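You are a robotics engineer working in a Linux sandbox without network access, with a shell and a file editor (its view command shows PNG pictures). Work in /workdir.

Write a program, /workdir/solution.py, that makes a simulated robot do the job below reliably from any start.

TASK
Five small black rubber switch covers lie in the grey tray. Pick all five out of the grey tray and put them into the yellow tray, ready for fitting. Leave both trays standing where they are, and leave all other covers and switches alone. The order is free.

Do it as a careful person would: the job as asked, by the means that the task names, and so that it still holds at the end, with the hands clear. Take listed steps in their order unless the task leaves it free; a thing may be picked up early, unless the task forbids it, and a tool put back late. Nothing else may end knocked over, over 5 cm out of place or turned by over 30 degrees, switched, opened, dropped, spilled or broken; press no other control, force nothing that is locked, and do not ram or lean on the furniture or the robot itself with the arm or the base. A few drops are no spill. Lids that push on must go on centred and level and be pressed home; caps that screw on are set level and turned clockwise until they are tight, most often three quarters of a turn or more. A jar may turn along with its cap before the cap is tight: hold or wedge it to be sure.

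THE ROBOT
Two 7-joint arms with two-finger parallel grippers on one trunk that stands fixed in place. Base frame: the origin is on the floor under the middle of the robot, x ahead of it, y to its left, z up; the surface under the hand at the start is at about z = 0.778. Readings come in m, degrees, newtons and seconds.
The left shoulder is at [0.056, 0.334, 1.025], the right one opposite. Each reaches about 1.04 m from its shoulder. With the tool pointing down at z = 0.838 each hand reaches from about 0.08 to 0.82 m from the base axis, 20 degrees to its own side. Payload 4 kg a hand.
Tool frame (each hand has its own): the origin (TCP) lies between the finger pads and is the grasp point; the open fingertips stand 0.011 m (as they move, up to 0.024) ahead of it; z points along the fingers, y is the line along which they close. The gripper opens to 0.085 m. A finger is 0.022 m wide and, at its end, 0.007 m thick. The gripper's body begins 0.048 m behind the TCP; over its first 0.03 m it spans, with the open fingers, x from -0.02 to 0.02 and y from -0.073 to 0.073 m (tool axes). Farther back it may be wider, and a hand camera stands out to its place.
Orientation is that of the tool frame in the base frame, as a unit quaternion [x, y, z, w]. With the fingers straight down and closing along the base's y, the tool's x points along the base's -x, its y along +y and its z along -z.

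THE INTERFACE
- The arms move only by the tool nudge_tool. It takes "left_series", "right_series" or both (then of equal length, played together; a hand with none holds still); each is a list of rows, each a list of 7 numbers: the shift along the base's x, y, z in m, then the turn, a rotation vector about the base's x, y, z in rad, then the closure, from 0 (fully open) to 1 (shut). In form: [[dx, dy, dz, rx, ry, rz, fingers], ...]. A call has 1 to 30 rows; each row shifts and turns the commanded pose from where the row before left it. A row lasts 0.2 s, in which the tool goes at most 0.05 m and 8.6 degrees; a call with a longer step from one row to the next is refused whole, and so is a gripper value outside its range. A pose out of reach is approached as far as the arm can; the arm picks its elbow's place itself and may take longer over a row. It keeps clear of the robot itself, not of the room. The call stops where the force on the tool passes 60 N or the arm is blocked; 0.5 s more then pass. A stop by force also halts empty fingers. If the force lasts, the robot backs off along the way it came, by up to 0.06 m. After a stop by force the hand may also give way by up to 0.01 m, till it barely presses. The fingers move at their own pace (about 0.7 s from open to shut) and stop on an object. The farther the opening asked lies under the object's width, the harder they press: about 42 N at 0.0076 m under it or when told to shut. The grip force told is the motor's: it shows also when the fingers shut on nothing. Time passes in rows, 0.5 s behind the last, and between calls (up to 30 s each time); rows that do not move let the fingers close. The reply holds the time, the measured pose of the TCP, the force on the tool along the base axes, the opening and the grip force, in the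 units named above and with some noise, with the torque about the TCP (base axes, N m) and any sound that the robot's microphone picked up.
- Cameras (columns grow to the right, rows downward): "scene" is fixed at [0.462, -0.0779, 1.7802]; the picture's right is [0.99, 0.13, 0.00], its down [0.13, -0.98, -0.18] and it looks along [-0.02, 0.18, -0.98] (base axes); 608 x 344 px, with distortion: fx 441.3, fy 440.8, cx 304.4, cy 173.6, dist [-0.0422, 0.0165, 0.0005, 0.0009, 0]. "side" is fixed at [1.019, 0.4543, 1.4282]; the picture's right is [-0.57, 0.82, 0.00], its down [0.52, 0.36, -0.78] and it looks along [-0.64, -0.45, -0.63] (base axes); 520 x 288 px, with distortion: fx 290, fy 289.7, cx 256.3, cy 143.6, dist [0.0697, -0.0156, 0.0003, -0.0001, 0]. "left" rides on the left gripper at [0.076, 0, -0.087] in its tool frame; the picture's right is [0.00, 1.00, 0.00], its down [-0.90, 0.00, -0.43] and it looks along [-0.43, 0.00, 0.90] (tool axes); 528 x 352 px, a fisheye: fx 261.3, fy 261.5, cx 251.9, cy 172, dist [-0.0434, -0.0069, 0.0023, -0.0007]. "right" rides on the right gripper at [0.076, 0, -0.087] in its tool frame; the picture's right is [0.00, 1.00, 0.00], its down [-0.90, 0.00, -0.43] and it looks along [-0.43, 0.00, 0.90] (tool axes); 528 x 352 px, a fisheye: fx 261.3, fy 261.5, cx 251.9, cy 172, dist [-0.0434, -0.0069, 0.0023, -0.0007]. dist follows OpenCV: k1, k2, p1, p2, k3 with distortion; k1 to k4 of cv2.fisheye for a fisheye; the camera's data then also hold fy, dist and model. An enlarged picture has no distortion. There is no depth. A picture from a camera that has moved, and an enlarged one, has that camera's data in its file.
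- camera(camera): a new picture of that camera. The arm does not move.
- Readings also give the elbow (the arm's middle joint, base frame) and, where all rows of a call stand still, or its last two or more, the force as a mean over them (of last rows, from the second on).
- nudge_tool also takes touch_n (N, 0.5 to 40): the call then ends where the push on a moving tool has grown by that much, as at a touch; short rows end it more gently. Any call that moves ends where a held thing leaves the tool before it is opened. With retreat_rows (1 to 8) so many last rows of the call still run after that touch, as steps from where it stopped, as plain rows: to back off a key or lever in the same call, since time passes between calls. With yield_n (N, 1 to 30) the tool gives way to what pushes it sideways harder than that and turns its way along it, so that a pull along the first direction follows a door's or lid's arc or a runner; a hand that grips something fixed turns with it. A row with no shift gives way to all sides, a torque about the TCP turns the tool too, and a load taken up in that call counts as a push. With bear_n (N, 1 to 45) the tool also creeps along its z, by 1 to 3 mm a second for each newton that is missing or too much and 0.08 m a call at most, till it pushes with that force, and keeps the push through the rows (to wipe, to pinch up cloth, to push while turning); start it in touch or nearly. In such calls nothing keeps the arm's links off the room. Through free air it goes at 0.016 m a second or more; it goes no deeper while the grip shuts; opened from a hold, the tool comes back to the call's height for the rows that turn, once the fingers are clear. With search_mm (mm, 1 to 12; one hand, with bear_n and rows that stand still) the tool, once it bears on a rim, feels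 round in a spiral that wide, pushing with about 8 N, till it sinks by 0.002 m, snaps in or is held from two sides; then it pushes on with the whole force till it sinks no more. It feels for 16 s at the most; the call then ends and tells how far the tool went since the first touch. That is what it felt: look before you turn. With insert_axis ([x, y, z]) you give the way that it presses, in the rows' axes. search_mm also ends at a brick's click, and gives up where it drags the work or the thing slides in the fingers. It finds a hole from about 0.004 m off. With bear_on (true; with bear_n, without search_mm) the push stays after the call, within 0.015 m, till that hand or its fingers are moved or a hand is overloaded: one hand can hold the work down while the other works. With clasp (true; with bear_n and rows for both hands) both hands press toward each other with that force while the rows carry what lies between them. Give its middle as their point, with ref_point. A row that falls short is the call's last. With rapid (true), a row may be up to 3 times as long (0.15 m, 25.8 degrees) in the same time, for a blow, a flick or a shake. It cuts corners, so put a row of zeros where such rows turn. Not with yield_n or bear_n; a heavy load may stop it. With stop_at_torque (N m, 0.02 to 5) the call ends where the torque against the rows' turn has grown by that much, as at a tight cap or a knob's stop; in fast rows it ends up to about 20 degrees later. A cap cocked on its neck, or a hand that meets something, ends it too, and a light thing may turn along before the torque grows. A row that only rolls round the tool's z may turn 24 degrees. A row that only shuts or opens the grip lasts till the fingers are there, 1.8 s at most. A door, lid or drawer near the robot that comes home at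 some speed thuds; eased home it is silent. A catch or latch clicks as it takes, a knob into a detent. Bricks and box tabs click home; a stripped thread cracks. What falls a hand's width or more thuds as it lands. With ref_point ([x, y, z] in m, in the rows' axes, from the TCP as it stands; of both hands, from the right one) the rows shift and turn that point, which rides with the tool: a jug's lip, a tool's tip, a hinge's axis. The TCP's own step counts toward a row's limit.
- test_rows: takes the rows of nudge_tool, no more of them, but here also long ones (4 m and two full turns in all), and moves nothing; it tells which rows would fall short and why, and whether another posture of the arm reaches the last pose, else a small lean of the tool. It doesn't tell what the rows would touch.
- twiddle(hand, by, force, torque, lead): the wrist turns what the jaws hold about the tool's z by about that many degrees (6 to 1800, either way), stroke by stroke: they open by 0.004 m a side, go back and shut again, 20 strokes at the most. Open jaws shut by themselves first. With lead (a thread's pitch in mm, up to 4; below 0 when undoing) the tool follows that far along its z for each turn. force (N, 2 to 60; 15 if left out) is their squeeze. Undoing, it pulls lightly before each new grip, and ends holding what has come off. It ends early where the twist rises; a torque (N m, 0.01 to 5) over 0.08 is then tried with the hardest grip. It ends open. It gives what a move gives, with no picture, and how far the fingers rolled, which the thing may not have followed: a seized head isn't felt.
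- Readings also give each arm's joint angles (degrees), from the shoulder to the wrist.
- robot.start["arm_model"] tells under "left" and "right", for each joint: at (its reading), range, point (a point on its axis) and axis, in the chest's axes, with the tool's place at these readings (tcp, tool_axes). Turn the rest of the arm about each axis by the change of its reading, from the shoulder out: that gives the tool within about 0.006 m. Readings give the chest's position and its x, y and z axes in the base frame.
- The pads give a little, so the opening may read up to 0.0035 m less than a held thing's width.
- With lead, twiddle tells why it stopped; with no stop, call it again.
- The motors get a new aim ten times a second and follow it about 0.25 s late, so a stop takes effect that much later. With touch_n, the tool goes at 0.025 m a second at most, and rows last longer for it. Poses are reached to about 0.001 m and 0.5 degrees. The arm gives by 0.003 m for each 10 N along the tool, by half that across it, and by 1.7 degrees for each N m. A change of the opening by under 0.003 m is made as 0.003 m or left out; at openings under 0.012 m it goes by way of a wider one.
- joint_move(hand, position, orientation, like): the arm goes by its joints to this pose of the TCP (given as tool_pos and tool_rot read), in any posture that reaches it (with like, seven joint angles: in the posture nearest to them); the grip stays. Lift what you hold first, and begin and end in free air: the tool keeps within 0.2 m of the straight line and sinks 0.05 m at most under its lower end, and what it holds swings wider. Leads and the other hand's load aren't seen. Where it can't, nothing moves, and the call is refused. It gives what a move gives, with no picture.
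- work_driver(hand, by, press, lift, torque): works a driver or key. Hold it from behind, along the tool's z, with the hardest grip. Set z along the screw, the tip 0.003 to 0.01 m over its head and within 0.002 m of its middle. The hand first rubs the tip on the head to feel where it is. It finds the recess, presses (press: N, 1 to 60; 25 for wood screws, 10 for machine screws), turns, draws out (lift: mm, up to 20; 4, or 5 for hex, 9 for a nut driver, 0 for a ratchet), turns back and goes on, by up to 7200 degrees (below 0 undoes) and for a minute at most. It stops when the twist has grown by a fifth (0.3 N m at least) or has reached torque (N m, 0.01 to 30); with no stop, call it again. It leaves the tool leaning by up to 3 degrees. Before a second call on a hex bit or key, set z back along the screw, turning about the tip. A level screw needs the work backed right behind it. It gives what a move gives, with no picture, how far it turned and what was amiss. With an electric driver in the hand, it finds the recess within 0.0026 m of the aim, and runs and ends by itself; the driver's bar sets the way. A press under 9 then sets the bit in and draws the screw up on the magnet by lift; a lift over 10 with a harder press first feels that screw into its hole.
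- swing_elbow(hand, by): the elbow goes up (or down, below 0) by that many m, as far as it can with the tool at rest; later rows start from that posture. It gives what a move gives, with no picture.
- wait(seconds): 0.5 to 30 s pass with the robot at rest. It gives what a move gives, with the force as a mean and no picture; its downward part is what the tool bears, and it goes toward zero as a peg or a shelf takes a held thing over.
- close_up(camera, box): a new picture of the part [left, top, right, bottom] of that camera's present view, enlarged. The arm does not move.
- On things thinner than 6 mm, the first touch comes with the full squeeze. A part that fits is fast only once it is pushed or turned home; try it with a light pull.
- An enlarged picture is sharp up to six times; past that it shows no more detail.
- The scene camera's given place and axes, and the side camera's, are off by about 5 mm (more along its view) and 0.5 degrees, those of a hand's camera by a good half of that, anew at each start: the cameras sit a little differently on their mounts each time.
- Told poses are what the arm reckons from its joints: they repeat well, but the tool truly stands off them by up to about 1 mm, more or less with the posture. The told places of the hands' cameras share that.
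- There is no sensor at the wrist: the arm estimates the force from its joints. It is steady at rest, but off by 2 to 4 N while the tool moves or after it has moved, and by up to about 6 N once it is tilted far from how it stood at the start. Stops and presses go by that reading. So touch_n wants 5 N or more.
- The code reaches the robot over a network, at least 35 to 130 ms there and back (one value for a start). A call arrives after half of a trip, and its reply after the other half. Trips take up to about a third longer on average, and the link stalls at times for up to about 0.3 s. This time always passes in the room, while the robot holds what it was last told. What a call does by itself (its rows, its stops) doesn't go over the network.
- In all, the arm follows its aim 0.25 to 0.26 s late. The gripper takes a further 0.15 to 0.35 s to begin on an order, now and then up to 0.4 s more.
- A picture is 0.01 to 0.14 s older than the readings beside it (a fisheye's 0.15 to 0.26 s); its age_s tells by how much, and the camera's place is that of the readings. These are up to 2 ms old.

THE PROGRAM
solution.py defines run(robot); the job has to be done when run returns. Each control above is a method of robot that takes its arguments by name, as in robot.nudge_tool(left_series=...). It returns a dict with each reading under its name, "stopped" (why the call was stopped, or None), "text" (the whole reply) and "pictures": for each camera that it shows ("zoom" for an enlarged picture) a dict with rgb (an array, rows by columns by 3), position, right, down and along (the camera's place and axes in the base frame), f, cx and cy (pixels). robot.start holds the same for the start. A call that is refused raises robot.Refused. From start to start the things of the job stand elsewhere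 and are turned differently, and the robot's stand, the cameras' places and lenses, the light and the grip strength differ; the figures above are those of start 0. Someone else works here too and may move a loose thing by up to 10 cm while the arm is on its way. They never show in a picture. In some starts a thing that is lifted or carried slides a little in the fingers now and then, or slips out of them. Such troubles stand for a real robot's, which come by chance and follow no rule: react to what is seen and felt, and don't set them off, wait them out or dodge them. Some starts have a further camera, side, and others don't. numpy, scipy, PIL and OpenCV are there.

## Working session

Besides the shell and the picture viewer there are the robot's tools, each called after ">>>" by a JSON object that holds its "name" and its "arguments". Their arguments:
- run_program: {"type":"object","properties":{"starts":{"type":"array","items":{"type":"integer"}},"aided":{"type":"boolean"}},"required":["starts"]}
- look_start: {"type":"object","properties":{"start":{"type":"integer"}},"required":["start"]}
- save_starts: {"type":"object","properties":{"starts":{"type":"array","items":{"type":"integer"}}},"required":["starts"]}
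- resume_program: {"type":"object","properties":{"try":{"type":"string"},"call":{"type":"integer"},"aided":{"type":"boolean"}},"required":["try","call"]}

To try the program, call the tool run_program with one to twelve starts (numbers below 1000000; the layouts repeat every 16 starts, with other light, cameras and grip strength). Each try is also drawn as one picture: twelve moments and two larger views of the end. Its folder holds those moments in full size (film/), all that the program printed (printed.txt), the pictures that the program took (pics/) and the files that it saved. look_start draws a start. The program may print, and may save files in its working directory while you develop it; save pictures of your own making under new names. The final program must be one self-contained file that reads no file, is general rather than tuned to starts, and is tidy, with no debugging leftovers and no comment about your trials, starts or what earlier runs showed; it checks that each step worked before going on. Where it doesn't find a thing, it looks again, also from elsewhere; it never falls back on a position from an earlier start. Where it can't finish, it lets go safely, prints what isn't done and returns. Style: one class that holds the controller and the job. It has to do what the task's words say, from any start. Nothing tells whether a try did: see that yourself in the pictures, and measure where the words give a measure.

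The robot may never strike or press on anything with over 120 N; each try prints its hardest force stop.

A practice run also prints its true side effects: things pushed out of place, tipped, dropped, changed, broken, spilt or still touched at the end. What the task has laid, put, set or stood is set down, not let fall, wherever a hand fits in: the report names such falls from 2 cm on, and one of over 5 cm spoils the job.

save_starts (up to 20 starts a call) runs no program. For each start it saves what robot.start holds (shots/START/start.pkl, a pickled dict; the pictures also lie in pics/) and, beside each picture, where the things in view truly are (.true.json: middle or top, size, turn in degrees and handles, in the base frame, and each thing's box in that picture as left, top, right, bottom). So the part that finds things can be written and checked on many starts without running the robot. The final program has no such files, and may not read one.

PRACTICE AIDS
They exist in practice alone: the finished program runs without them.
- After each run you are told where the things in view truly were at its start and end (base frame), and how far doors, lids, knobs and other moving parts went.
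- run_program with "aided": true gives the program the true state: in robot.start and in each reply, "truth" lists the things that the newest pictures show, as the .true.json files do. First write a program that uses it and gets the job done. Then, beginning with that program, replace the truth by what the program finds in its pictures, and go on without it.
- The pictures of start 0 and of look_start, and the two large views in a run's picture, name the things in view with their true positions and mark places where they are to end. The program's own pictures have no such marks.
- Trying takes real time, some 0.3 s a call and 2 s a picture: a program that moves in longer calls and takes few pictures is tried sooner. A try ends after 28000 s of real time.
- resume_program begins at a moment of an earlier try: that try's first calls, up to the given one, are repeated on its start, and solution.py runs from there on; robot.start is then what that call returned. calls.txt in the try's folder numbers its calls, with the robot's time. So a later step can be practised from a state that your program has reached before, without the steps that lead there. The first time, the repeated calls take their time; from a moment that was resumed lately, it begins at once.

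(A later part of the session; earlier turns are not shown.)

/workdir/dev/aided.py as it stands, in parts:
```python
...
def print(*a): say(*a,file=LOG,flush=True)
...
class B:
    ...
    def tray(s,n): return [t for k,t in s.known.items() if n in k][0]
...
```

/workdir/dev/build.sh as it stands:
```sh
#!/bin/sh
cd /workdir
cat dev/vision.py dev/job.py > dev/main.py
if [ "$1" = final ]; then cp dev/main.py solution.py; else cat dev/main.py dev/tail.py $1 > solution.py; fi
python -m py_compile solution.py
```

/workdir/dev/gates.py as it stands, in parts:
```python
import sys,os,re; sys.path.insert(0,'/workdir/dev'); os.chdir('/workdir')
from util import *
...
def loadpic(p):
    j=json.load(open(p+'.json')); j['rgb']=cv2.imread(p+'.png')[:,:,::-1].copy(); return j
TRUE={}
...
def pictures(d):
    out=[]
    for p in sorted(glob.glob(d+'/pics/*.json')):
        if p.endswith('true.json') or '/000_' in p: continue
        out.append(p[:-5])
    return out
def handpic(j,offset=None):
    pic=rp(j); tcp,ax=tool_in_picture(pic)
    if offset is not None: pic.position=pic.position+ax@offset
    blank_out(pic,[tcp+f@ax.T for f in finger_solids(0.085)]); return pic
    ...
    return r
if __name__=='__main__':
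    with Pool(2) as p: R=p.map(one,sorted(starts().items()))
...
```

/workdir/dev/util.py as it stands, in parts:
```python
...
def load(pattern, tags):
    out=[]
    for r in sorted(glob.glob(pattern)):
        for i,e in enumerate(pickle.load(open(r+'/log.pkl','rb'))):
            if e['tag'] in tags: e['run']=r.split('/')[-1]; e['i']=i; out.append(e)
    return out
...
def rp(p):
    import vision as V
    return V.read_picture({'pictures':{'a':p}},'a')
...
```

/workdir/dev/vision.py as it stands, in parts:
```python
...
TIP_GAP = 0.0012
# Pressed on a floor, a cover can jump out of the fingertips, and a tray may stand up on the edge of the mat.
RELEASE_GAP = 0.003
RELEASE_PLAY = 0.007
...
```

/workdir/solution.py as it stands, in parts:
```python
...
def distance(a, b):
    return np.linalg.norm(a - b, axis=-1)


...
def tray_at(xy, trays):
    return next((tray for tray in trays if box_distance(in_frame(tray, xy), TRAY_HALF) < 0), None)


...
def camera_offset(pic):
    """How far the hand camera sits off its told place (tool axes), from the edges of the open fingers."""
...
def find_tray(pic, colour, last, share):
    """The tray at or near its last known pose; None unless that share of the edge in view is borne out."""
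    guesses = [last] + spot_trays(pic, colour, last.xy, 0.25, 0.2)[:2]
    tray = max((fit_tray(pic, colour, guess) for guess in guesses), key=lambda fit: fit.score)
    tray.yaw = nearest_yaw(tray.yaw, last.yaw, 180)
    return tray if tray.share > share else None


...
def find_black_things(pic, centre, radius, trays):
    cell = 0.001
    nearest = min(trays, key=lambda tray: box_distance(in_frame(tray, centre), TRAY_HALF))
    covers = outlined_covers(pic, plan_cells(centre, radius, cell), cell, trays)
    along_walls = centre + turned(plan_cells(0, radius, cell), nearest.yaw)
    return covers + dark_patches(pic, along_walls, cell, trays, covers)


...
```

```bash
cd /workdir && for s in 35 38 41 47; do echo "== $s"; grep -B4 "take RESULT False" runs/026_start$s/log.txt | cut -c1-150 | grep -v "^--" | grep -v "^      " | tail -5; done; grep -B8 -A6 " w 0.0 " runs/026_start35/log.txt | cut -c1-200 | head -50
```

```text
== 35
35 take RESULT False
79 plan carry grip at [0.008 0.   ] turn 0 lean 0 w 0.022 op 0.036 h 0.0012 merit 0.0047 cover [0.7061 0.0688] 226 up 1 -> None
FAKE MOVE grey [0.05   0.0363] -8
    80 take 160.2 [0.7449, 0.0993, 0.8632] F [-2.3, 0.8, -0.6] w 0.036 j [19, 78, -5, 2, 6, 100, -54] ['left hand out of reach, approached as far as t
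80 take RESULT False
== 38
34 take RESULT False
85 plan shift grip at [-0.014  0.   ] turn 270 lean 0 w 0.010 op 0.024 h 0.0140 merit 0.0069 cover [ 0.6535 -0.0219] 225 up 1 -> [  0.6735   0.0281 22
FAKE MOVE grey [ 0.0211 -0.0362] -4
    86 take 157.2 [0.678, -0.0457, 0.8625] F [1.5, 0.5, 0.0] w 0.0236 j [31, 78, -13, 2, 13, 100, 18] ['left hand out of reach, approached as far as t
86 take RESULT False
== 41
35 take RESULT False
91 plan shift grip at [-0.014  0.   ] turn 270 lean -6 w 0.010 op 0.024 h 0.0140 merit 0.0069 cover [0.7204 0.0486] 224 up 1 -> [  0.7354   0.1036 224
FAKE MOVE grey [ 0.0597 -0.0649] 13
    92 take 171.8 [0.7648, 0.0467, 0.8803] F [-0.1, 0.0, 0.1] w 0.0236 j [21, 77, -25, 1, 23, 94, 16] ['left hand out of reach, approached as far as t
92 take RESULT False
== 47
35 take RESULT False
87 plan shift grip at [-0.014  0.   ] turn 270 lean -6 w 0.010 op 0.024 h 0.0140 merit 0.0069 cover [0.7217 0.0482] 224 up 1 -> [  0.7367   0.1032 223
FAKE MOVE grey [ 0.0815 -0.0004] -14
    88 take 176.1 [0.7716, 0.0854, 0.8758] F [0.0, -1.2, 0.8] w 0.0235 j [17, 77, -19, 3, 14, 94, 38] ['left hand out of reach, approached as far as t
88 take RESULT False
      [0.0337 0.026 ] 179 up 1 half [0.025 0.011] sc 0.71 err [ 1.  -0.6] dyaw -1 tilt 0
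40 plan shift grip at [-0.014  0.   ] turn 270 lean -6 w 0.010 op 0.024 h 0.0140 merit 0.0069 cover [0.7441 0.0831] 225 up 1 -> [  0.7141   0.0681 225.    ]
    41 take 82.0 [0.7519, 0.0948, 0.8609] F [-2.5, 0.1, 0.3] w 0.0241 j [14, 69, -22, 25, 18, 82, 22] 
42 still_there RESULT True
    43 take 85.0 [0.7522, 0.0948, 0.82] F [-2.3, -0.9, 0.8] w 0.0241 j [13, 70, -22, 30, 18, 76, 22] 
    44 take 86.6 [0.7523, 0.0946, 0.8205] F [-2.0, -0.9, 1.6] w 0.0106 j [13, 70, -22, 30, 18, 76, 22] 
44 take RESULT True
    45 shift 87.8 [0.7518, 0.0949, 0.8231] F [-1.6, -0.7, 0.7] w 0.0106 j [13, 70, -22, 30, 18, 76, 22] 
    46 shift 90.3 [0.7226, 0.0795, 0.8234] F [-0.9, -1.4, 0.3] w 0.0 j [13, 65, -22, 42, 18, 70, 18] ['stopped in row 9 (left hand): the held thing left the tool; the commanded pose is now the ']
    47 shift 91.9 [0.7225, 0.0796, 0.8236] F [-1.1, -1.1, 0.3] w 0.0168 j [13, 65, -22, 42, 18, 70, 18] 
47 shift RESULT None
47 plan RESULT None
    48 inspect 93.3 [0.7224, 0.0794, 0.8611] F [-2.8, -1.4, -0.9] w 0.0168 j [14, 63, -22, 38, 18, 75, 18] 
    49 inspect 94.9 [0.6611, 0.1174, 0.9218] F [-0.4, -0.6, 0.5] w 0.0851 j [4, 46, -25, 67, 15, 60, 18] 
50 inspect grey [0.7031 0.0784] 45.5 score 0.89 cam [-0.9 -2.1 -6.2] 1.00
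```

```bash
cd /workdir && python - <<'E'
v=open('dev/vision.py').read()
a='# Pressed on a floor, a cover can jump out of the fingertips, and a tray may stand up on the edge of the mat.\n'
assert a in v
open('dev/vision.py','w').write(v.replace(a,'# A cover is let go just clear of the floor, so that the fingertips never press on the light tray.\n'))
E
dev/build.sh final && cp dev/vision.py dev/vision_v3.py && cp dev/job.py dev/job_v3.py && wc -l solution.py && awk 'length>120' solution.py | wc -l; python -m pyflakes solution.py 2>&1 | head; grep -nE "open\(|pickle|truth|_log|print\(" solution.py
```

```text
1022 solution.py
0
python3.13: No module named pyflakes
1012:            print(f"Stopped: {error}.")
1016:            print(f"Not done: only {placed_count} of {COVER_COUNT} covers were seen in the yellow tray.")
1018:            print(f"Done: all {COVER_COUNT} covers lie in the yellow tray.")
```

>>> {"name": "run_program", "arguments": {"starts": [208,209,210,211,212,213,214,215]}}

```text
start 208: the program ran to its end; ended at 280 s after 154 calls; force stops 0; side effects: none; picture: runs/027_start208/film.png
truly, at the start (base frame, m): new rubber cover middle [0.726, 0.103, 0.79], turned -133.0 degrees; yellow rework tray middle [0.396, -0.003, 0.8], turned 50.0 degrees; new rubber cover middle [0.741, 0.156, 0.79], turned -135.0 degrees; new rubber cover middle [0.682, 0.091, 0.79], turned -133.0 degrees; new rubber cover middle [0.778, 0.119, 0.79], turned -135.0 degrees; new rubber cover middle [0.72, 0.049, 0.79], turned -135.0 degrees; parts scale tare button middle [0.632, -0.314, 0.799], slid to -0.0 (shut 0.0, open 0.002)
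truly, at the end (base frame, m): new rubber cover middle [0.348, -0.017, 0.79], turned 140.0 degrees; yellow rework tray middle [0.396, -0.003, 0.8], turned 50.0 degrees; new rubber cover middle [0.431, -0.004, 0.79], turned 140.0 degrees; new rubber cover middle [0.403, -0.036, 0.79], turned 140.0 degrees; new rubber cover middle [0.402, 0.047, 0.79], turned 140.0 degrees; new rubber cover middle [0.375, 0.015, 0.79], turned 140.0 degrees; parts scale tare button middle [0.632, -0.314, 0.799], slid to -0.0 (shut 0.0, open 0.002)
truly, parts that move: parts scale tare button slides from 0 (shut) to 2 (open) mm: -0 at the start, -0 to -0 on the way, -0 at the end; count reset button slides from 0 (shut) to 4 (open) mm: -0 at the start, -0 to -0 on the way, -0 at the end; cover's boot slides from 0 (shut) to 4 (open) mm: 0 at the start, 0 to 0 on the way, 0 at the end
Done: all 5 covers lie in the yellow tray.

start 209: the program ran to its end; ended at 249 s after 141 calls; force stops 0; side effects: none; picture: runs/027_start209/film.png
truly, at the start (base frame, m): new rubber cover middle [0.656, 0.033, 0.79], turned -133.0 degrees; yellow rework tray middle [0.416, 0.007, 0.8], turned -116.0 degrees; new rubber cover middle [0.67, 0.085, 0.79], turned -135.0 degrees; new rubber cover middle [0.612, 0.02, 0.79], turned -133.0 degrees; new rubber cover middle [0.707, 0.048, 0.79], turned -135.0 degrees; new rubber cover middle [0.649, -0.022, 0.79], turned -135.0 degrees; green OK tray middle [0.647, -0.173, 0.802], turned -135.0 degrees; cover's boot middle [0.659, -0.012, 0.8], slid to 0.0 (shut 0.0, open 0.004); parts scale tare button middle [0.562, -0.385, 0.799], slid to -0.0 (shut 0.0, open 0.002); tester's air valve middle [0.815, -0.256, 0.968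], turned to 90.0 degrees (shut 0.0, open 90.0); cover's boot middle [0.665, 0.043, 0.8], slid to 0.0 (shut 0.0, open 0.004); grey counting tray middle [0.665, 0.043, 0.8], turned -135.0 degrees
truly, at the end (base frame, m): new rubber cover middle [0.374, -0.02, 0.79], turned 153.0 degrees; yellow rework tray middle [0.416, 0.007, 0.8], turned -116.0 degrees; new rubber cover middle [0.45, 0.013, 0.79], turned 155.0 degrees; new rubber cover middle [0.431, -0.025, 0.79], turned 153.0 degrees; new rubber cover middle [0.41, 0.056, 0.79], turned 153.0 degrees; new rubber cover middle [0.392, 0.019, 0.79], turned 154.0 degrees; parts scale tare button middle [0.562, -0.385, 0.799], slid to -0.0 (shut 0.0, open 0.002); parts scale middle [0.661, -0.406, 0.789], turned -135.0 degrees
truly, parts that move: cover's boot slides from 0 (shut) to 4 (open) mm: 0 at the start, 0 to 0 on the way, 0 at the end; parts scale tare button slides from 0 (shut) to 2 (open) mm: -0 at the start, -0 to -0 on the way, -0 at the end; tester's air valve turns from 0 (shut) to 90 (open) degrees: 90 at the start, 90 to 90 on the way, 90 at the end
Done: all 5 covers lie in the yellow tray.

start 210: the program ran to its end; ended at 267 s after 141 calls; force stops 0; side effects: none; picture: runs/027_start210/film.png
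truly, at the start (base frame, m): new rubber cover middle [0.691, 0.068, 0.79], turned -133.0 degrees; yellow rework tray middle [0.361, -0.088, 0.8], turned -168.0 degrees; new rubber cover middle [0.706, 0.121, 0.79], turned -135.0 degrees; new rubber cover middle [0.647, 0.055, 0.79], turned -133.0 degrees; new rubber cover middle [0.743, 0.084, 0.79], turned -135.0 degrees; new rubber cover middle [0.684, 0.013, 0.79], turned -135.0 degrees; parts scale tare button middle [0.597, -0.349, 0.799], slid to -0.0 (shut 0.0, open 0.002); green OK tray middle [0.682, -0.138, 0.802], turned -135.0 degrees; cover's boot middle [0.701, 0.078, 0.8], slid to 0.0 (shut 0.0, open 0.004); tester's air valve middle [0.85, -0.221, 0.968], turned to 90.0 degrees (shut 0.0, open 90.0); parts scale middle [0.697, -0.371, 0.789], turned -135.0 degrees; grey counting tray middle [0.7, 0.078, 0.8], turned -135.0 degrees
truly, at the end (base frame, m): new rubber cover middle [0.315, -0.072, 0.79], turned 102.0 degrees; yellow rework tray middle [0.361, -0.088, 0.8], turned -168.0 degrees; new rubber cover middle [0.388, -0.11, 0.79], turned 102.0 degrees; new rubber cover middle [0.347, -0.119, 0.79], turned 103.0 degrees; new rubber cover middle [0.397, -0.052, 0.79], turned 103.0 degrees; new rubber cover middle [0.355, -0.062, 0.79], turned 103.0 degrees; parts scale tare button middle [0.597, -0.349, 0.799], slid to -0.0 (shut 0.0, open 0.002); cover's boot middle [0.35, -0.132, 0.8], slid to 0.0 (shut 0.0, open 0.004); cover's boot middle [0.391, -0.123, 0.8], slid to 0.0 (shut 0.0, open 0.004)
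truly, parts that move: parts scale tare button slides from 0 (shut) to 2 (open) mm: -0 at the start, -0 to -0 on the way, -0 at the end; cover's boot slides from 0 (shut) to 4 (open) mm: 0 at the start, 0 to 0 on the way, 0 at the end; tester's air valve turns from 0 (shut) to 90 (open) degrees: 90 at the start, 90 to 90 on the way, 90 at the end; count reset button slides from 0 (shut) to 4 (open) mm: -0 at the start, -0 to -0 on the way, -0 at the end; start button slides from 0 (shut) to 4 (open) mm: -0 at the start, -0 to -0 on the way, -0 at the end
Done: all 5 covers lie in the yellow tray.

start 211: the program ran to its end; ended at 286 s after 141 calls; force stops 0; side effects: none; picture: runs/027_start211/film.png
truly, at the start (base frame, m): new rubber cover middle [0.691, 0.068, 0.79], turned -133.0 degrees; yellow rework tray middle [0.438, -0.089, 0.8], turned -36.0 degrees; new rubber cover middle [0.706, 0.12, 0.79], turned -135.0 degrees; new rubber cover middle [0.647, 0.055, 0.79], turned -133.0 degrees; new rubber cover middle [0.743, 0.084, 0.79], turned -135.0 degrees; new rubber cover middle [0.684, 0.013, 0.79], turned -135.0 degrees; cover's boot middle [0.716, 0.13, 0.8], slid to 0.0 (shut 0.0, open 0.004); grey counting tray middle [0.7, 0.078, 0.8], turned -135.0 degrees; green OK tray middle [0.682, -0.138, 0.802], turned -135.0 degrees; parts scale tare button middle [0.597, -0.349, 0.799], slid to -0.0 (shut 0.0, open 0.002); tester's air valve middle [0.85, -0.221, 0.968], turned to 90.0 degrees (shut 0.0, open 90.0)
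truly, at the end (base frame, m): new rubber cover middle [0.459, -0.137, 0.79], turned 54.0 degrees; yellow rework tray middle [0.438, -0.089, 0.8], turned -36.0 degrees; new rubber cover middle [0.438, -0.054, 0.79], turned 54.0 degrees; new rubber cover middle [0.472, -0.079, 0.79], turned 53.0 degrees; new rubber cover middle [0.389, -0.086, 0.79], turned 54.0 degrees; new rubber cover middle [0.423, -0.111, 0.79], turned 54.0 degrees; parts scale tare button middle [0.597, -0.349, 0.799], slid to -0.0 (shut 0.0, open 0.002); cover's boot middle [0.451, -0.148, 0.8], slid to 0.0 (shut 0.0, open 0.004); cover's boot middle [0.415, -0.122, 0.8], slid to 0.0 (shut 0.0, open 0.004)
truly, parts that move: cover's boot slides from 0 (shut) to 4 (open) mm: 0 at the start, 0 to 0 on the way, 0 at the end; parts scale tare button slides from 0 (shut) to 2 (open) mm: -0 at the start, -0 to -0 on the way, -0 at the end; tester's air valve turns from 0 (shut) to 90 (open) degrees: 90 at the start, 90 to 90 on the way, 90 at the end; count reset button slides from 0 (shut) to 4 (open) mm: -0 at the start, -0 to -0 on the way, -0 at the end; start button slides from 0 (shut) to 4 (open) mm: -0 at the start, -0 to -0 on the way, -0 at the end
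Done: all 5 covers lie in the yellow tray.

start 212: the program ran to its end; ended at 260 s after 141 calls; force stops 0; side effects: none; picture: runs/027_start212/film.png
truly, at the start (base frame, m): new rubber cover middle [0.691, 0.068, 0.79], turned -133.0 degrees; yellow rework tray middle [0.447, -0.124, 0.8], turned 47.0 degrees; new rubber cover middle [0.706, 0.12, 0.79], turned -135.0 degrees; new rubber cover middle [0.647, 0.055, 0.79], turned -133.0 degrees; new rubber cover middle [0.743, 0.084, 0.79], turned -135.0 degrees; new rubber cover middle [0.684, 0.013, 0.79], turned -135.0 degrees; grey counting tray middle [0.7, 0.078, 0.8], turned -135.0 degrees; cover's boot middle [0.752, 0.093, 0.8], slid to 0.0 (shut 0.0, open 0.004); green OK tray middle [0.682, -0.138, 0.802], turned -135.0 degrees; parts scale tare button middle [0.597, -0.349, 0.799], slid to -0.0 (shut 0.0, open 0.002); tester's air valve middle [0.85, -0.221, 0.968], turned to 90.0 degrees (shut 0.0, open 90.0)
truly, at the end (base frame, m): new rubber cover middle [0.4, -0.137, 0.79], turned 137.0 degrees; yellow rework tray middle [0.447, -0.124, 0.8], turned 47.0 degrees; new rubber cover middle [0.482, -0.128, 0.79], turned 137.0 degrees; new rubber cover middle [0.453, -0.16, 0.79], turned 137.0 degrees; new rubber cover middle [0.455, -0.074, 0.79], turned 137.0 degrees; new rubber cover middle [0.427, -0.107, 0.79], turned 137.0 degrees; parts scale tare button middle [0.597, -0.349, 0.799], slid to -0.0 (shut 0.0, open 0.002); cover's boot middle [0.463, -0.169, 0.8], slid to 0.0 (shut 0.0, open 0.004); cover's boot middle [0.41, -0.146, 0.8], slid to 0.0 (shut 0.0, open 0.004)
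truly, parts that move: cover's boot slides from 0 (shut) to 4 (open) mm: 0 at the start, 0 to 0 on the way, 0 at the end; parts scale tare button slides from 0 (shut) to 2 (open) mm: -0 at the start, -0 to -0 on the way, -0 at the end; tester's air valve turns from 0 (shut) to 90 (open) degrees: 90 at the start, 90 to 90 on the way, 90 at the end; count reset button slides from 0 (shut) to 4 (open) mm: -0 at the start, -0 to -0 on the way, -0 at the end; start button slides from 0 (shut) to 4 (open) mm: -0 at the start, -0 to -0 on the way, -0 at the end
Done: all 5 covers lie in the yellow tray.

start 213: the program ran to its end; ended at 258 s after 141 calls; force stops 0; side effects: none; picture: runs/027_start213/film.png
truly, at the start (base frame, m): new rubber cover middle [0.691, 0.068, 0.79], turned -133.0 degrees; yellow rework tray middle [0.38, -0.105, 0.8], turned -109.0 degrees; new rubber cover middle [0.706, 0.121, 0.79], turned -135.0 degrees; new rubber cover middle [0.647, 0.055, 0.79], turned -133.0 degrees; new rubber cover middle [0.743, 0.084, 0.79], turned -135.0 degrees; new rubber cover middle [0.684, 0.013, 0.79], turned -135.0 degrees; grey counting tray middle [0.7, 0.078, 0.8], turned -135.0 degrees; parts scale tare button middle [0.597, -0.349, 0.799], slid to -0.0 (shut 0.0, open 0.002); green OK tray middle [0.682, -0.138, 0.802], turned -135.0 degrees
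truly, at the end (base frame, m): new rubber cover middle [0.341, -0.133, 0.79], turned 160.0 degrees; yellow rework tray middle [0.38, -0.105, 0.8], turned -109.0 degrees; new rubber cover middle [0.414, -0.093, 0.79], turned 160.0 degrees; new rubber cover middle [0.398, -0.132, 0.79], turned 160.0 degrees; new rubber cover middle [0.368, -0.055, 0.79], turned 161.0 degrees; new rubber cover middle [0.357, -0.094, 0.79], turned 161.0 degrees; parts scale tare button middle [0.597, -0.349, 0.799], slid to -0.0 (shut 0.0, open 0.002); cover's boot middle [0.354, -0.137, 0.8], slid to 0.0 (shut 0.0, open 0.004); cover's boot middle [0.411, -0.136, 0.8], slid to 0.0 (shut 0.0, open 0.004)
truly, parts that move: parts scale tare button slides from 0 (shut) to 2 (open) mm: -0 at the start, -0 to -0 on the way, -0 at the end; count reset button slides from 0 (shut) to 4 (open) mm: -0 at the start, -0 to -0 on the way, -0 at the end; start button slides from 0 (shut) to 4 (open) mm: -0 at the start, -0 to -0 on the way, -0 at the end; tester's air valve turns from 0 (shut) to 90 (open) degrees: 90 at the start, 90 to 90 on the way, 90 at the end; tester's power switch turns from 0 (shut) to 90 (open) degrees: 90 at the start, 90 to 90 on the way, 90 at the end; cover's boot slides from 0 (shut) to 4 (open) mm: 0 at the start, 0 to 0 on the way, 0 at the end
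Done: all 5 covers lie in the yellow tray.

start 214: the program ran to its end; ended at 264 s after 141 calls; force stops 0; side effects: none; picture: runs/027_start214/film.png
truly, at the start (base frame, m): new rubber cover middle [0.656, 0.033, 0.79], turned -133.0 degrees; yellow rework tray middle [0.443, -0.015, 0.8], turned 126.0 degrees; new rubber cover middle [0.67, 0.085, 0.79], turned -135.0 degrees; new rubber cover middle [0.612, 0.02, 0.79], turned -133.0 degrees; new rubber cover middle [0.707, 0.048, 0.79], turned -135.0 degrees; new rubber cover middle [0.649, -0.022, 0.79], turned -135.0 degrees; green OK tray middle [0.647, -0.173, 0.802], turned -135.0 degrees; cover's boot middle [0.68, 0.095, 0.8], slid to 0.0 (shut 0.0, open 0.004); parts scale tare button middle [0.562, -0.385, 0.799], slid to -0.0 (shut 0.0, open 0.002); cover's boot middle [0.621, 0.03, 0.8], slid to 0.0 (shut 0.0, open 0.004); cover's boot middle [0.665, 0.043, 0.8], slid to 0.0 (shut 0.0, open 0.004); grey counting tray middle [0.665, 0.043, 0.8], turned -135.0 degrees; cover's boot middle [0.659, -0.012, 0.8], slid to 0.0 (shut 0.0, open 0.004); cover's boot middle [0.717, 0.058, 0.8], slid to 0.0 (shut 0.0, open 0.004); tester's air valve middle [0.815, -0.256, 0.968], turned to 90.0 degrees (shut 0.0, open 90.0); parts scale middle [0.661, -0.406, 0.789], turned -135.0 degrees
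truly, at the end (base frame, m): new rubber cover middle [0.444, -0.065, 0.79], turned -144.0 degrees; yellow rework tray middle [0.443, -0.015, 0.8], turned 126.0 degrees; new rubber cover middle [0.451, 0.018, 0.79], turned -144.0 degrees; new rubber cover middle [0.476, -0.016, 0.79], turned -144.0 degrees; new rubber cover middle [0.396, 0.004, 0.79], turned -144.0 degrees; new rubber cover middle [0.42, -0.031, 0.79], turned -144.0 degrees; parts scale tare button middle [0.562, -0.385, 0.799], slid to -0.0 (shut 0.0, open 0.002); parts scale middle [0.661, -0.406, 0.789], turned -135.0 degrees
truly, parts that move: cover's boot slides from 0 (shut) to 4 (open) mm: 0 at the start, 0 to 0 on the way, 0 at the end; parts scale tare button slides from 0 (shut) to 2 (open) mm: -0 at the start, -0 to -0 on the way, -0 at the end; tester's air valve turns from 0 (shut) to 90 (open) degrees: 90 at the start, 90 to 90 on the way, 90 at the end
Done: all 5 covers lie in the yellow tray.

start 215: the program ran to its end; ended at 276 s after 152 calls; force stops 0; side effects: none; picture: runs/027_start215/film.png
truly, at the start (base frame, m): new rubber cover middle [0.691, 0.068, 0.79], turned -133.0 degrees; yellow rework tray middle [0.448, 0.073, 0.8], turned 35.0 degrees; new rubber cover middle [0.706, 0.121, 0.79], turned -135.0 degrees; new rubber cover middle [0.647, 0.055, 0.79], turned -133.0 degrees; new rubber cover middle [0.743, 0.084, 0.79], turned -135.0 degrees; new rubber cover middle [0.684, 0.013, 0.79], turned -135.0 degrees; green OK tray middle [0.682, -0.138, 0.802], turned -135.0 degrees; parts scale tare button middle [0.597, -0.349, 0.799], slid to -0.0 (shut 0.0, open 0.002); grey counting tray middle [0.7, 0.078, 0.8], turned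 -135.0 degrees; tester's air valve middle [0.85, -0.221, 0.968], turned to 90.0 degrees (shut 0.0, open 90.0)
truly, at the end (base frame, m): new rubber cover middle [0.398, 0.072, 0.79], turned 125.0 degrees; yellow rework tray middle [0.447, 0.073, 0.8], turned 35.0 degrees; new rubber cover middle [0.48, 0.065, 0.79], turned 125.0 degrees; new rubber cover middle [0.446, 0.04, 0.79], turned 125.0 degrees; new rubber cover middle [0.466, 0.121, 0.79], turned 125.0 degrees; new rubber cover middle [0.432, 0.096, 0.79], turned 126.0 degrees; parts scale tare button middle [0.597, -0.349, 0.799], slid to -0.0 (shut 0.0, open 0.002)
truly, parts that move: parts scale tare button slides from 0 (shut) to 2 (open) mm: -0 at the start, -0 to -0 on the way, -0 at the end; tester's air valve turns from 0 (shut) to 90 (open) degrees: 90 at the start, 90 to 90 on the way, 90 at the end; count reset button slides from 0 (shut) to 4 (open) mm: -0 at the start, -0 to -0 on the way, -0 at the end; start button slides from 0 (shut) to 4 (open) mm: -0 at the start, -0 to -0 on the way, -0 at the end; tester's power switch turns from 0 (shut) to 90 (open) degrees: 90 at the start, 90 to 90 on the way, 90 at the end; cover's boot slides from 0 (shut) to 4 (open) mm: 0 at the start, 0 to 0 on the way, 0 at the end
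Done: all 5 covers lie in the yellow tray.
```

>>> {"name": "run_program", "arguments": {"starts": [216,217,218,219,220,221,222,223]}}

```text
start 216: the program ran to its end; ended at 278 s after 141 calls; force stops 0; side effects: none; picture: runs/028_start216/film.png
truly, at the start (base frame, m): new rubber cover middle [0.726, 0.103, 0.79], turned -133.0 degrees; yellow rework tray middle [0.537, 0.0, 0.8], turned -11.0 degrees; new rubber cover middle [0.741, 0.156, 0.79], turned -135.0 degrees; new rubber cover middle [0.682, 0.091, 0.79], turned -133.0 degrees; new rubber cover middle [0.778, 0.119, 0.79], turned -135.0 degrees; new rubber cover middle [0.72, 0.048, 0.79], turned -135.0 degrees; parts scale tare button middle [0.632, -0.314, 0.799], slid to -0.0 (shut 0.0, open 0.002); green OK tray middle [0.718, -0.103, 0.802], turned -135.0 degrees
truly, at the end (base frame, m): new rubber cover middle [0.573, -0.033, 0.79], turned 79.0 degrees; yellow rework tray middle [0.537, 0.0, 0.8], turned -11.0 degrees; new rubber cover middle [0.521, 0.033, 0.79], turned 79.0 degrees; new rubber cover middle [0.562, 0.024, 0.79], turned 80.0 degrees; new rubber cover middle [0.492, -0.017, 0.79], turned 80.0 degrees; new rubber cover middle [0.533, -0.025, 0.79], turned 79.0 degrees; parts scale tare button middle [0.632, -0.314, 0.799], slid to -0.0 (shut 0.0, open 0.002)
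truly, parts that move: parts scale tare button slides from 0 (shut) to 2 (open) mm: -0 at the start, -0 to -0 on the way, -0 at the end; cover's boot slides from 0 (shut) to 4 (open) mm: 0 at the start, 0 to 0 on the way, 0 at the end; tester's air valve turns from 0 (shut) to 90 (open) degrees: 90 at the start, 90 to 90 on the way, 90 at the end
Done: all 5 covers lie in the yellow tray.

start 217: the program ran to its end; ended at 262 s after 141 calls; force stops 0; side effects: none; picture: runs/028_start217/film.png
truly, at the start (base frame, m): new rubber cover middle [0.726, 0.103, 0.79], turned -133.0 degrees; yellow rework tray middle [0.386, 0.006, 0.8], turned -139.0 degrees; new rubber cover middle [0.741, 0.156, 0.79], turned -135.0 degrees; new rubber cover middle [0.682, 0.091, 0.79], turned -133.0 degrees; new rubber cover middle [0.778, 0.119, 0.79], turned -135.0 degrees; new rubber cover middle [0.72, 0.048, 0.79], turned -135.0 degrees; grey counting tray middle [0.735, 0.113, 0.8], turned -135.0 degrees; green OK tray middle [0.718, -0.103, 0.802], turned -135.0 degrees; parts scale tare button middle [0.632, -0.314, 0.799], slid to -0.0 (shut 0.0, open 0.002)
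truly, at the end (base frame, m): new rubber cover middle [0.335, 0.001, 0.79], turned 131.0 degrees; yellow rework tray middle [0.386, 0.006, 0.8], turned -139.0 degrees; new rubber cover middle [0.418, 0.0, 0.79], turned 130.0 degrees; new rubber cover middle [0.387, -0.028, 0.79], turned 130.0 degrees; new rubber cover middle [0.398, 0.054, 0.79], turned 130.0 degrees; new rubber cover middle [0.369, 0.028, 0.79], turned 131.0 degrees; parts scale tare button middle [0.632, -0.314, 0.799], slid to -0.0 (shut 0.0, open 0.002)
truly, parts that move: parts scale tare button slides from 0 (shut) to 2 (open) mm: -0 at the start, -0 to -0 on the way, -0 at the end; count reset button slides from 0 (shut) to 4 (open) mm: -0 at the start, -0 to -0 on the way, -0 at the end; tester's air valve turns from 0 (shut) to 90 (open) degrees: 90 at the start, 90 to 90 on the way, 90 at the end; start button slides from 0 (shut) to 4 (open) mm: -0 at the start, -0 to -0 on the way, -0 at the end; tester's power switch turns from 0 (shut) to 90 (open) degrees: 90 at the start, 90 to 90 on the way, 90 at the end; cover's boot slides from 0 (shut) to 4 (open) mm: 0 at the start, 0 to 0.1 on the way, 0 at the end
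Done: all 5 covers lie in the yellow tray.

start 218: the program ran to its end; ended at 263 s after 141 calls; force stops 0; side effects: none; picture: runs/028_start218/film.png
truly, at the start (base frame, m): new rubber cover middle [0.691, 0.068, 0.79], turned -133.0 degrees; yellow rework tray middle [0.448, -0.133, 0.8], turned -151.0 degrees; new rubber cover middle [0.706, 0.121, 0.79], turned -135.0 degrees; new rubber cover middle [0.647, 0.055, 0.79], turned -133.0 degrees; new rubber cover middle [0.743, 0.084, 0.79], turned -135.0 degrees; new rubber cover middle [0.684, 0.013, 0.79], turned -135.0 degrees; grey counting tray middle [0.7, 0.078, 0.8], turned -135.0 degrees; parts scale tare button middle [0.597, -0.349, 0.799], slid to -0.0 (shut 0.0, open 0.002); green OK tray middle [0.682, -0.138, 0.802], turned -135.0 degrees
truly, at the end (base frame, m): new rubber cover middle [0.4, -0.13, 0.79], turned 118.0 degrees; yellow rework tray middle [0.448, -0.133, 0.8], turned -151.0 degrees; new rubber cover middle [0.481, -0.149, 0.79], turned 118.0 degrees; new rubber cover middle [0.444, -0.168, 0.79], turned 118.0 degrees; new rubber cover middle [0.474, -0.091, 0.79], turned 118.0 degrees; new rubber cover middle [0.437, -0.11, 0.79], turned 119.0 degrees; parts scale tare button middle [0.597, -0.349, 0.799], slid to -0.0 (shut 0.0, open 0.002); cover's boot middle [0.451, -0.181, 0.8], slid to 0.0 (shut 0.0, open 0.004); cover's boot middle [0.407, -0.142, 0.8], slid to 0.0 (shut 0.0, open 0.004); cover's boot middle [0.487, -0.161, 0.8], slid to 0.0 (shut 0.0, open 0.004)
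truly, parts that move: parts scale tare button slides from 0 (shut) to 2 (open) mm: -0 at the start, -0 to -0 on the way, -0 at the end; count reset button slides from 0 (shut) to 4 (open) mm: -0 at the start, -0 to -0 on the way, -0 at the end; tester's air valve turns from 0 (shut) to 90 (open) degrees: 90 at the start, 90 to 90 on the way, 90 at the end; start button slides from 0 (shut) to 4 (open) mm: -0 at the start, -0 to -0 on the way, -0 at the end; tester's power switch turns from 0 (shut) to 90 (open) degrees: 90 at the start, 90 to 90 on the way, 90 at the end; cover's boot slides from 0 (shut) to 4 (open) mm: 0 at the start, 0 to 0 on the way, 0 at the end
Done: all 5 covers lie in the yellow tray.

start 219: the program ran to its end; ended at 270 s after 143 calls; force stops 0; side effects: none; picture: runs/028_start219/film.png
truly, at the start (base frame, m): new rubber cover middle [0.726, 0.103, 0.79], turned -133.0 degrees; yellow rework tray middle [0.451, -0.089, 0.8], turned -65.0 degrees; new rubber cover middle [0.741, 0.156, 0.79], turned -135.0 degrees; new rubber cover middle [0.682, 0.091, 0.79], turned -133.0 degrees; new rubber cover middle [0.778, 0.119, 0.79], turned -135.0 degrees; new rubber cover middle [0.72, 0.048, 0.79], turned -135.0 degrees; green OK tray middle [0.718, -0.103, 0.802], turned -135.0 degrees; parts scale tare button middle [0.632, -0.314, 0.799], slid to -0.0 (shut 0.0, open 0.002); cover's boot middle [0.751, 0.165, 0.8], slid to 0.0 (shut 0.0, open 0.004); cover's boot middle [0.736, 0.113, 0.8], slid to 0.0 (shut 0.0, open 0.004); cover's boot middle [0.729, 0.058, 0.8], slid to 0.0 (shut 0.0, open 0.004); grey counting tray middle [0.735, 0.113, 0.8], turned -135.0 degrees; cover's boot middle [0.788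, 0.129, 0.8], slid to 0.0 (shut 0.0, open 0.004); parts scale middle [0.732, -0.336, 0.789], turned -135.0 degrees
truly, at the end (base frame, m): new rubber cover middle [0.446, -0.14, 0.79], turned -155.0 degrees; yellow rework tray middle [0.451, -0.089, 0.8], turned -65.0 degrees; new rubber cover middle [0.468, -0.059, 0.79], turned -155.0 degrees; new rubber cover middle [0.485, -0.097, 0.79], turned -155.0 degrees; new rubber cover middle [0.408, -0.065, 0.79], turned -155.0 degrees; new rubber cover middle [0.427, -0.101, 0.79], turned -154.0 degrees; parts scale tare button middle [0.632, -0.314, 0.799], slid to -0.0 (shut 0.0, open 0.002); cover's boot middle [0.458, -0.134, 0.8], slid to 0.0 (shut 0.0, open 0.004)
truly, parts that move: parts scale tare button slides from 0 (shut) to 2 (open) mm: -0 at the start, -0 to -0 on the way, -0 at the end; cover's boot slides from 0 (shut) to 4 (open) mm: 0 at the start, 0 to 0.1 on the way, 0 at the end; count reset button slides from 0 (shut) to 4 (open) mm: -0 at the start, -0 to -0 on the way, -0 at the end; start button slides from 0 (shut) to 4 (open) mm: -0 at the start, -0 to -0 on the way, -0 at the end; tester's air valve turns from 0 (shut) to 90 (open) degrees: 90 at the start, 90 to 90 on the way, 90 at the end
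Done: all 5 covers lie in the yellow tray.

start 220: the program ran to its end; ended at 263 s after 141 calls; force stops 0; side effects: none; picture: runs/028_start220/film.png
truly, at the start (base frame, m): new rubber cover middle [0.691, 0.068, 0.79], turned -133.0 degrees; yellow rework tray middle [0.426, -0.059, 0.8], turned -132.0 degrees; new rubber cover middle [0.706, 0.121, 0.79], turned -135.0 degrees; new rubber cover middle [0.647, 0.055, 0.79], turned -133.0 degrees; new rubber cover middle [0.743, 0.084, 0.79], turned -135.0 degrees; new rubber cover middle [0.684, 0.013, 0.79], turned -135.0 degrees; parts scale tare button middle [0.597, -0.349, 0.799], slid to -0.0 (shut 0.0, open 0.002); green OK tray middle [0.682, -0.138, 0.802], turned -135.0 degrees; grey counting tray middle [0.7, 0.078, 0.8], turned -135.0 degrees; parts scale middle [0.697, -0.371, 0.789], turned -135.0 degrees; tester's air valve middle [0.85, -0.221, 0.968], turned to 90.0 degrees (shut 0.0, open 90.0); count reset button middle [0.905, -0.177, 0.968], slid to -0.0 (shut 0.0, open 0.004)
truly, at the end (base frame, m): new rubber cover middle [0.38, -0.073, 0.79], turned 137.0 degrees; yellow rework tray middle [0.426, -0.059, 0.8], turned -132.0 degrees; new rubber cover middle [0.461, -0.063, 0.79], turned 138.0 degrees; new rubber cover middle [0.433, -0.095, 0.79], turned 137.0 degrees; new rubber cover middle [0.436, -0.012, 0.79], turned 137.0 degrees; new rubber cover middle [0.407, -0.042, 0.79], turned 137.0 degrees; parts scale tare button middle [0.597, -0.349, 0.799], slid to -0.0 (shut 0.0, open 0.002)
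truly, parts that move: parts scale tare button slides from 0 (shut) to 2 (open) mm: -0 at the start, -0 to -0 on the way, -0 at the end; tester's air valve turns from 0 (shut) to 90 (open) degrees: 90 at the start, 90 to 90 on the way, 90 at the end; count reset button slides from 0 (shut) to 4 (open) mm: -0 at the start, -0 to -0 on the way, -0 at the end; start button slides from 0 (shut) to 4 (open) mm: -0 at the start, -0 to -0 on the way, -0 at the end; tester's power switch turns from 0 (shut) to 90 (open) degrees: 90 at the start, 90 to 90 on the way, 90 at the end; cover's boot slides from 0 (shut) to 4 (open) mm: 0 at the start, 0 to 0 on the way, 0 at the end
Done: all 5 covers lie in the yellow tray.

start 221: the program ran to its end; ended at 259 s after 141 calls; force stops 0; side effects: none; picture: runs/028_start221/film.png
truly, at the start (base frame, m): new rubber cover middle [0.691, 0.068, 0.79], turned -133.0 degrees; yellow rework tray middle [0.473, -0.012, 0.8], turned -63.0 degrees; new rubber cover middle [0.706, 0.121, 0.79], turned -135.0 degrees; new rubber cover middle [0.647, 0.055, 0.79], turned -133.0 degrees; new rubber cover middle [0.743, 0.084, 0.79], turned -135.0 degrees; new rubber cover middle [0.684, 0.013, 0.79], turned -135.0 degrees; parts scale tare button middle [0.597, -0.349, 0.799], slid to -0.0 (shut 0.0, open 0.002); green OK tray middle [0.682, -0.138, 0.802], turned -135.0 degrees
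truly, at the end (base frame, m): new rubber cover middle [0.467, -0.062, 0.79], turned -153.0 degrees; yellow rework tray middle [0.473, -0.012, 0.8], turned -63.0 degrees; new rubber cover middle [0.486, 0.019, 0.79], turned -153.0 degrees; new rubber cover middle [0.505, -0.019, 0.79], turned -152.0 degrees; new rubber cover middle [0.43, 0.013, 0.79], turned -154.0 degrees; new rubber cover middle [0.449, -0.024, 0.79], turned -153.0 degrees; parts scale tare button middle [0.597, -0.349, 0.799], slid to -0.0 (shut 0.0, open 0.002)
truly, parts that move: parts scale tare button slides from 0 (shut) to 2 (open) mm: -0 at the start, -0 to -0 on the way, -0 at the end; cover's boot slides from 0 (shut) to 4 (open) mm: 0 at the start, 0 to 0 on the way, 0 at the end; count reset button slides from 0 (shut) to 4 (open) mm: -0 at the start, -0 to -0 on the way, -0 at the end; start button slides from 0 (shut) to 4 (open) mm: -0 at the start, -0 to -0 on the way, -0 at the end; tester's air valve turns from 0 (shut) to 90 (open) degrees: 90 at the start, 90 to 90 on the way, 90 at the end
Done: all 5 covers lie in the yellow tray.

start 222: the program ran to its end; ended at 272 s after 141 calls; force stops 0; side effects: none; picture: runs/028_start222/film.png
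truly, at the start (base frame, m): new rubber cover middle [0.691, 0.068, 0.79], turned -133.0 degrees; yellow rework tray middle [0.457, -0.023, 0.8], turned 144.0 degrees; new rubber cover middle [0.706, 0.121, 0.79], turned -135.0 degrees; new rubber cover middle [0.647, 0.055, 0.79], turned -133.0 degrees; new rubber cover middle [0.743, 0.084, 0.79], turned -135.0 degrees; new rubber cover middle [0.684, 0.013, 0.79], turned -135.0 degrees; green OK tray middle [0.682, -0.138, 0.802], turned -135.0 degrees; cover's boot middle [0.694, 0.023, 0.8], slid to 0.0 (shut 0.0, open 0.004); parts scale tare button middle [0.597, -0.349, 0.799], slid to -0.0 (shut 0.0, open 0.002); cover's boot middle [0.701, 0.078, 0.8], slid to 0.0 (shut 0.0, open 0.004); grey counting tray middle [0.7, 0.078, 0.8], turned -135.0 degrees; tester's air valve middle [0.85, -0.221, 0.968], turned to 90.0 degrees (shut 0.0, open 90.0)
truly, at the end (base frame, m): new rubber cover middle [0.477, -0.07, 0.79], turned 53.0 degrees; yellow rework tray middle [0.457, -0.023, 0.8], turned 144.0 degrees; new rubber cover middle [0.457, 0.01, 0.79], turned 54.0 degrees; new rubber cover middle [0.491, -0.014, 0.79], turned 54.0 degrees; new rubber cover middle [0.406, -0.021, 0.79], turned 55.0 degrees; new rubber cover middle [0.441, -0.046, 0.79], turned 54.0 degrees; parts scale tare button middle [0.597, -0.349, 0.799], slid to -0.0 (shut 0.0, open 0.002)
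truly, parts that move: cover's boot slides from 0 (shut) to 4 (open) mm: 0 at the start, 0 to 0 on the way, 0 at the end; parts scale tare button slides from 0 (shut) to 2 (open) mm: -0 at the start, -0 to -0 on the way, -0 at the end; tester's air valve turns from 0 (shut) to 90 (open) degrees: 90 at the start, 90 to 90 on the way, 90 at the end
Done: all 5 covers lie in the yellow tray.

start 223: the program ran to its end; ended at 290 s after 141 calls; force stops 0; side effects: none; picture: runs/028_start223/film.png
truly, at the start (base frame, m): new rubber cover middle [0.726, 0.103, 0.79], turned -133.0 degrees; yellow rework tray middle [0.464, -0.143, 0.802], turned 149.0 degrees; new rubber cover middle [0.741, 0.156, 0.79], turned -135.0 degrees; new rubber cover middle [0.682, 0.091, 0.79], turned -133.0 degrees; new rubber cover middle [0.778, 0.119, 0.79], turned -135.0 degrees; new rubber cover middle [0.72, 0.049, 0.79], turned -135.0 degrees; cover's boot middle [0.751, 0.166, 0.8], slid to 0.0 (shut 0.0, open 0.004); cover's boot middle [0.736, 0.113, 0.8], slid to 0.0 (shut 0.0, open 0.004); grey counting tray middle [0.735, 0.113, 0.8], turned -135.0 degrees; parts scale tare button middle [0.632, -0.314, 0.799], slid to -0.0 (shut 0.0, open 0.002); cover's boot middle [0.788, 0.129, 0.8], slid to 0.0 (shut 0.0, open 0.004); green OK tray middle [0.718, -0.102, 0.802], turned -135.0 degrees
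truly, at the end (base frame, m): new rubber cover middle [0.484, -0.19, 0.791], turned 59.0 degrees; yellow rework tray middle [0.464, -0.143, 0.802], turned 149.0 degrees; new rubber cover middle [0.459, -0.11, 0.79], turned 59.0 degrees; new rubber cover middle [0.496, -0.131, 0.791], turned 59.0 degrees; new rubber cover middle [0.413, -0.146, 0.79], turned 59.0 degrees; new rubber cover middle [0.449, -0.167, 0.791], turned 59.0 degrees; cover's boot middle [0.477, -0.202, 0.801], slid to 0.0 (shut 0.0, open 0.004); cover's boot middle [0.442, -0.178, 0.801], slid to 0.0 (shut 0.0, open 0.004); cover's boot middle [0.406, -0.157, 0.801], slid to 0.0 (shut 0.0, open 0.004); parts scale tare button middle [0.632, -0.314, 0.799], slid to -0.0 (shut 0.0, open 0.002)
truly, parts that move: cover's boot slides from 0 (shut) to 4 (open) mm: 0 at the start, 0 to 0 on the way, 0 at the end; parts scale tare button slides from 0 (shut) to 2 (open) mm: -0 at the start, -0 to -0 on the way, -0 at the end; count reset button slides from 0 (shut) to 4 (open) mm: -0 at the start, -0 to -0 on the way, -0 at the end; tester's air valve turns from 0 (shut) to 90 (open) degrees: 90 at the start, 90 to 90 on the way, 90 at the end; start button slides from 0 (shut) to 4 (open) mm: -0 at the start, -0 to -0 on the way, -0 at the end
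Done: all 5 covers lie in the yellow tray.
```

```bash
cd /workdir && cat > dev/t_final.py <<'E'
import sys,os; sys.path.insert(0,'/workdir/dev'); os.chdir('/workdir')
from gates import *
def one(d):
    s=int(d.split('start')[1]); T=TRUE[s%16]; Z=[p for p in pictures(d) if p.endswith('zoom')]
    def over(p,c):
        j=json.load(open(p+'.json')); return distance(T[c].xy,np.array(j['position'][:2]))<0.03 and j['position'][2]>1.0
    G=[p for p in Z if over(p,'grey')]; Y=[p for p in Z if over(p,'yellow')]
    off,_=camera_offset(rp(loadpic(G[0]))); out=[]; last={}
    for c,P in (('grey',G),('yellow',Y)):
        pics=[handpic(loadpic(p),off) for p in (P[0],P[-1])]; a,b=(find_tray(p,c,T[c],0) for p in pics)
        th=[x for x in find_black_things(pics[1],b.xy,0.11,[b]) if tray_at(x.xy,[b])]
        out.append('%s moved %.1f mm %.1f deg, holds %d (%d upright)'%(c,1000*distance(a.xy,b.xy),abs(a.yaw-b.yaw),len(th),sum(x.upright for x in th)))
    kinds=[l.split()[3][0] for l in open(d+'/calls.txt') if l.split() and l.split()[0].isdigit() and len(l.split())>3]
    runs=''.join(str(len(x)) for x in ''.join(kinds).replace('j','n').split('c'))
    return '%d %s | %s'%(s,'; '.join(out),runs)
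if __name__=='__main__':
    with Pool(2) as p: print('\n'.join(p.map(one,sorted(glob.glob('runs/027_*')+glob.glob('runs/028_*')))))
E
python dev/t_final.py; cmp solution.py runs/028_start223/solution.py && echo same
```

```text
208 grey moved 43.7 mm 0.7 deg, holds 4 (4 upright); yellow moved 0.0 mm 0.0 deg, holds 5 (5 upright) | 211111146118118146118146118146118146112
209 grey moved 2.1 mm 0.0 deg, holds 0 (0 upright); yellow moved 0.4 mm 0.0 deg, holds 5 (5 upright) | 211111146118146118146118146118146112
210 grey moved 4.8 mm 0.0 deg, holds 0 (0 upright); yellow moved 0.4 mm 0.1 deg, holds 5 (5 upright) | 211111146118146118146118146118146112
211 grey moved 1.4 mm 0.2 deg, holds 0 (0 upright); yellow moved 0.3 mm 0.0 deg, holds 5 (5 upright) | 211111146118146118146118146118146112
212 grey moved 1.3 mm 0.3 deg, holds 0 (0 upright); yellow moved 0.3 mm 0.0 deg, holds 5 (5 upright) | 211111146118146118146118146118146112
213 grey moved 2.0 mm 0.5 deg, holds 0 (0 upright); yellow moved 0.2 mm 0.1 deg, holds 5 (5 upright) | 211111146118146118146118146118146112
214 grey moved 3.4 mm 0.4 deg, holds 0 (0 upright); yellow moved 0.3 mm 0.0 deg, holds 5 (5 upright) | 211111146118146118146118146118146112
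215 grey moved 2.8 mm 0.3 deg, holds 0 (0 upright); yellow moved 0.5 mm 0.0 deg, holds 5 (5 upright) | 21111114611818146118146118146118146112
216 grey moved 1.4 mm 0.0 deg, holds 0 (0 upright); yellow moved 0.2 mm 0.0 deg, holds 5 (5 upright) | 211111146118146118146118146118146112
217 grey moved 3.7 mm 0.3 deg, holds 0 (0 upright); yellow moved 0.4 mm 0.0 deg, holds 5 (5 upright) | 211111146118146118146118146118146112
218 grey moved 4.8 mm 0.2 deg, holds 0 (0 upright); yellow moved 1.3 mm 0.2 deg, holds 5 (5 upright) | 211111146118146118146118146118146112
219 grey moved 21.4 mm 0.5 deg, holds 0 (0 upright); yellow moved 0.4 mm 0.0 deg, holds 5 (5 upright) | 2111111461181146118146118146118146112
220 grey moved 2.9 mm 0.0 deg, holds 0 (0 upright); yellow moved 0.0 mm 0.0 deg, holds 5 (5 upright) | 211111146118146118146118146118146112
221 grey moved 0.9 mm 0.0 deg, holds 0 (0 upright); yellow moved 0.6 mm 0.0 deg, holds 5 (5 upright) | 211111146118146118146118146118146112
222 grey moved 3.2 mm 0.3 deg, holds 0 (0 upright); yellow moved 0.3 mm 0.0 deg, holds 5 (5 upright) | 211111146118146118146118146118146112
223 grey moved 2.7 mm 0.4 deg, holds 0 (0 upright); yellow moved 1.1 mm 0.2 deg, holds 5 (5 upright) | 211111146118146118146118146118146112
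same
```

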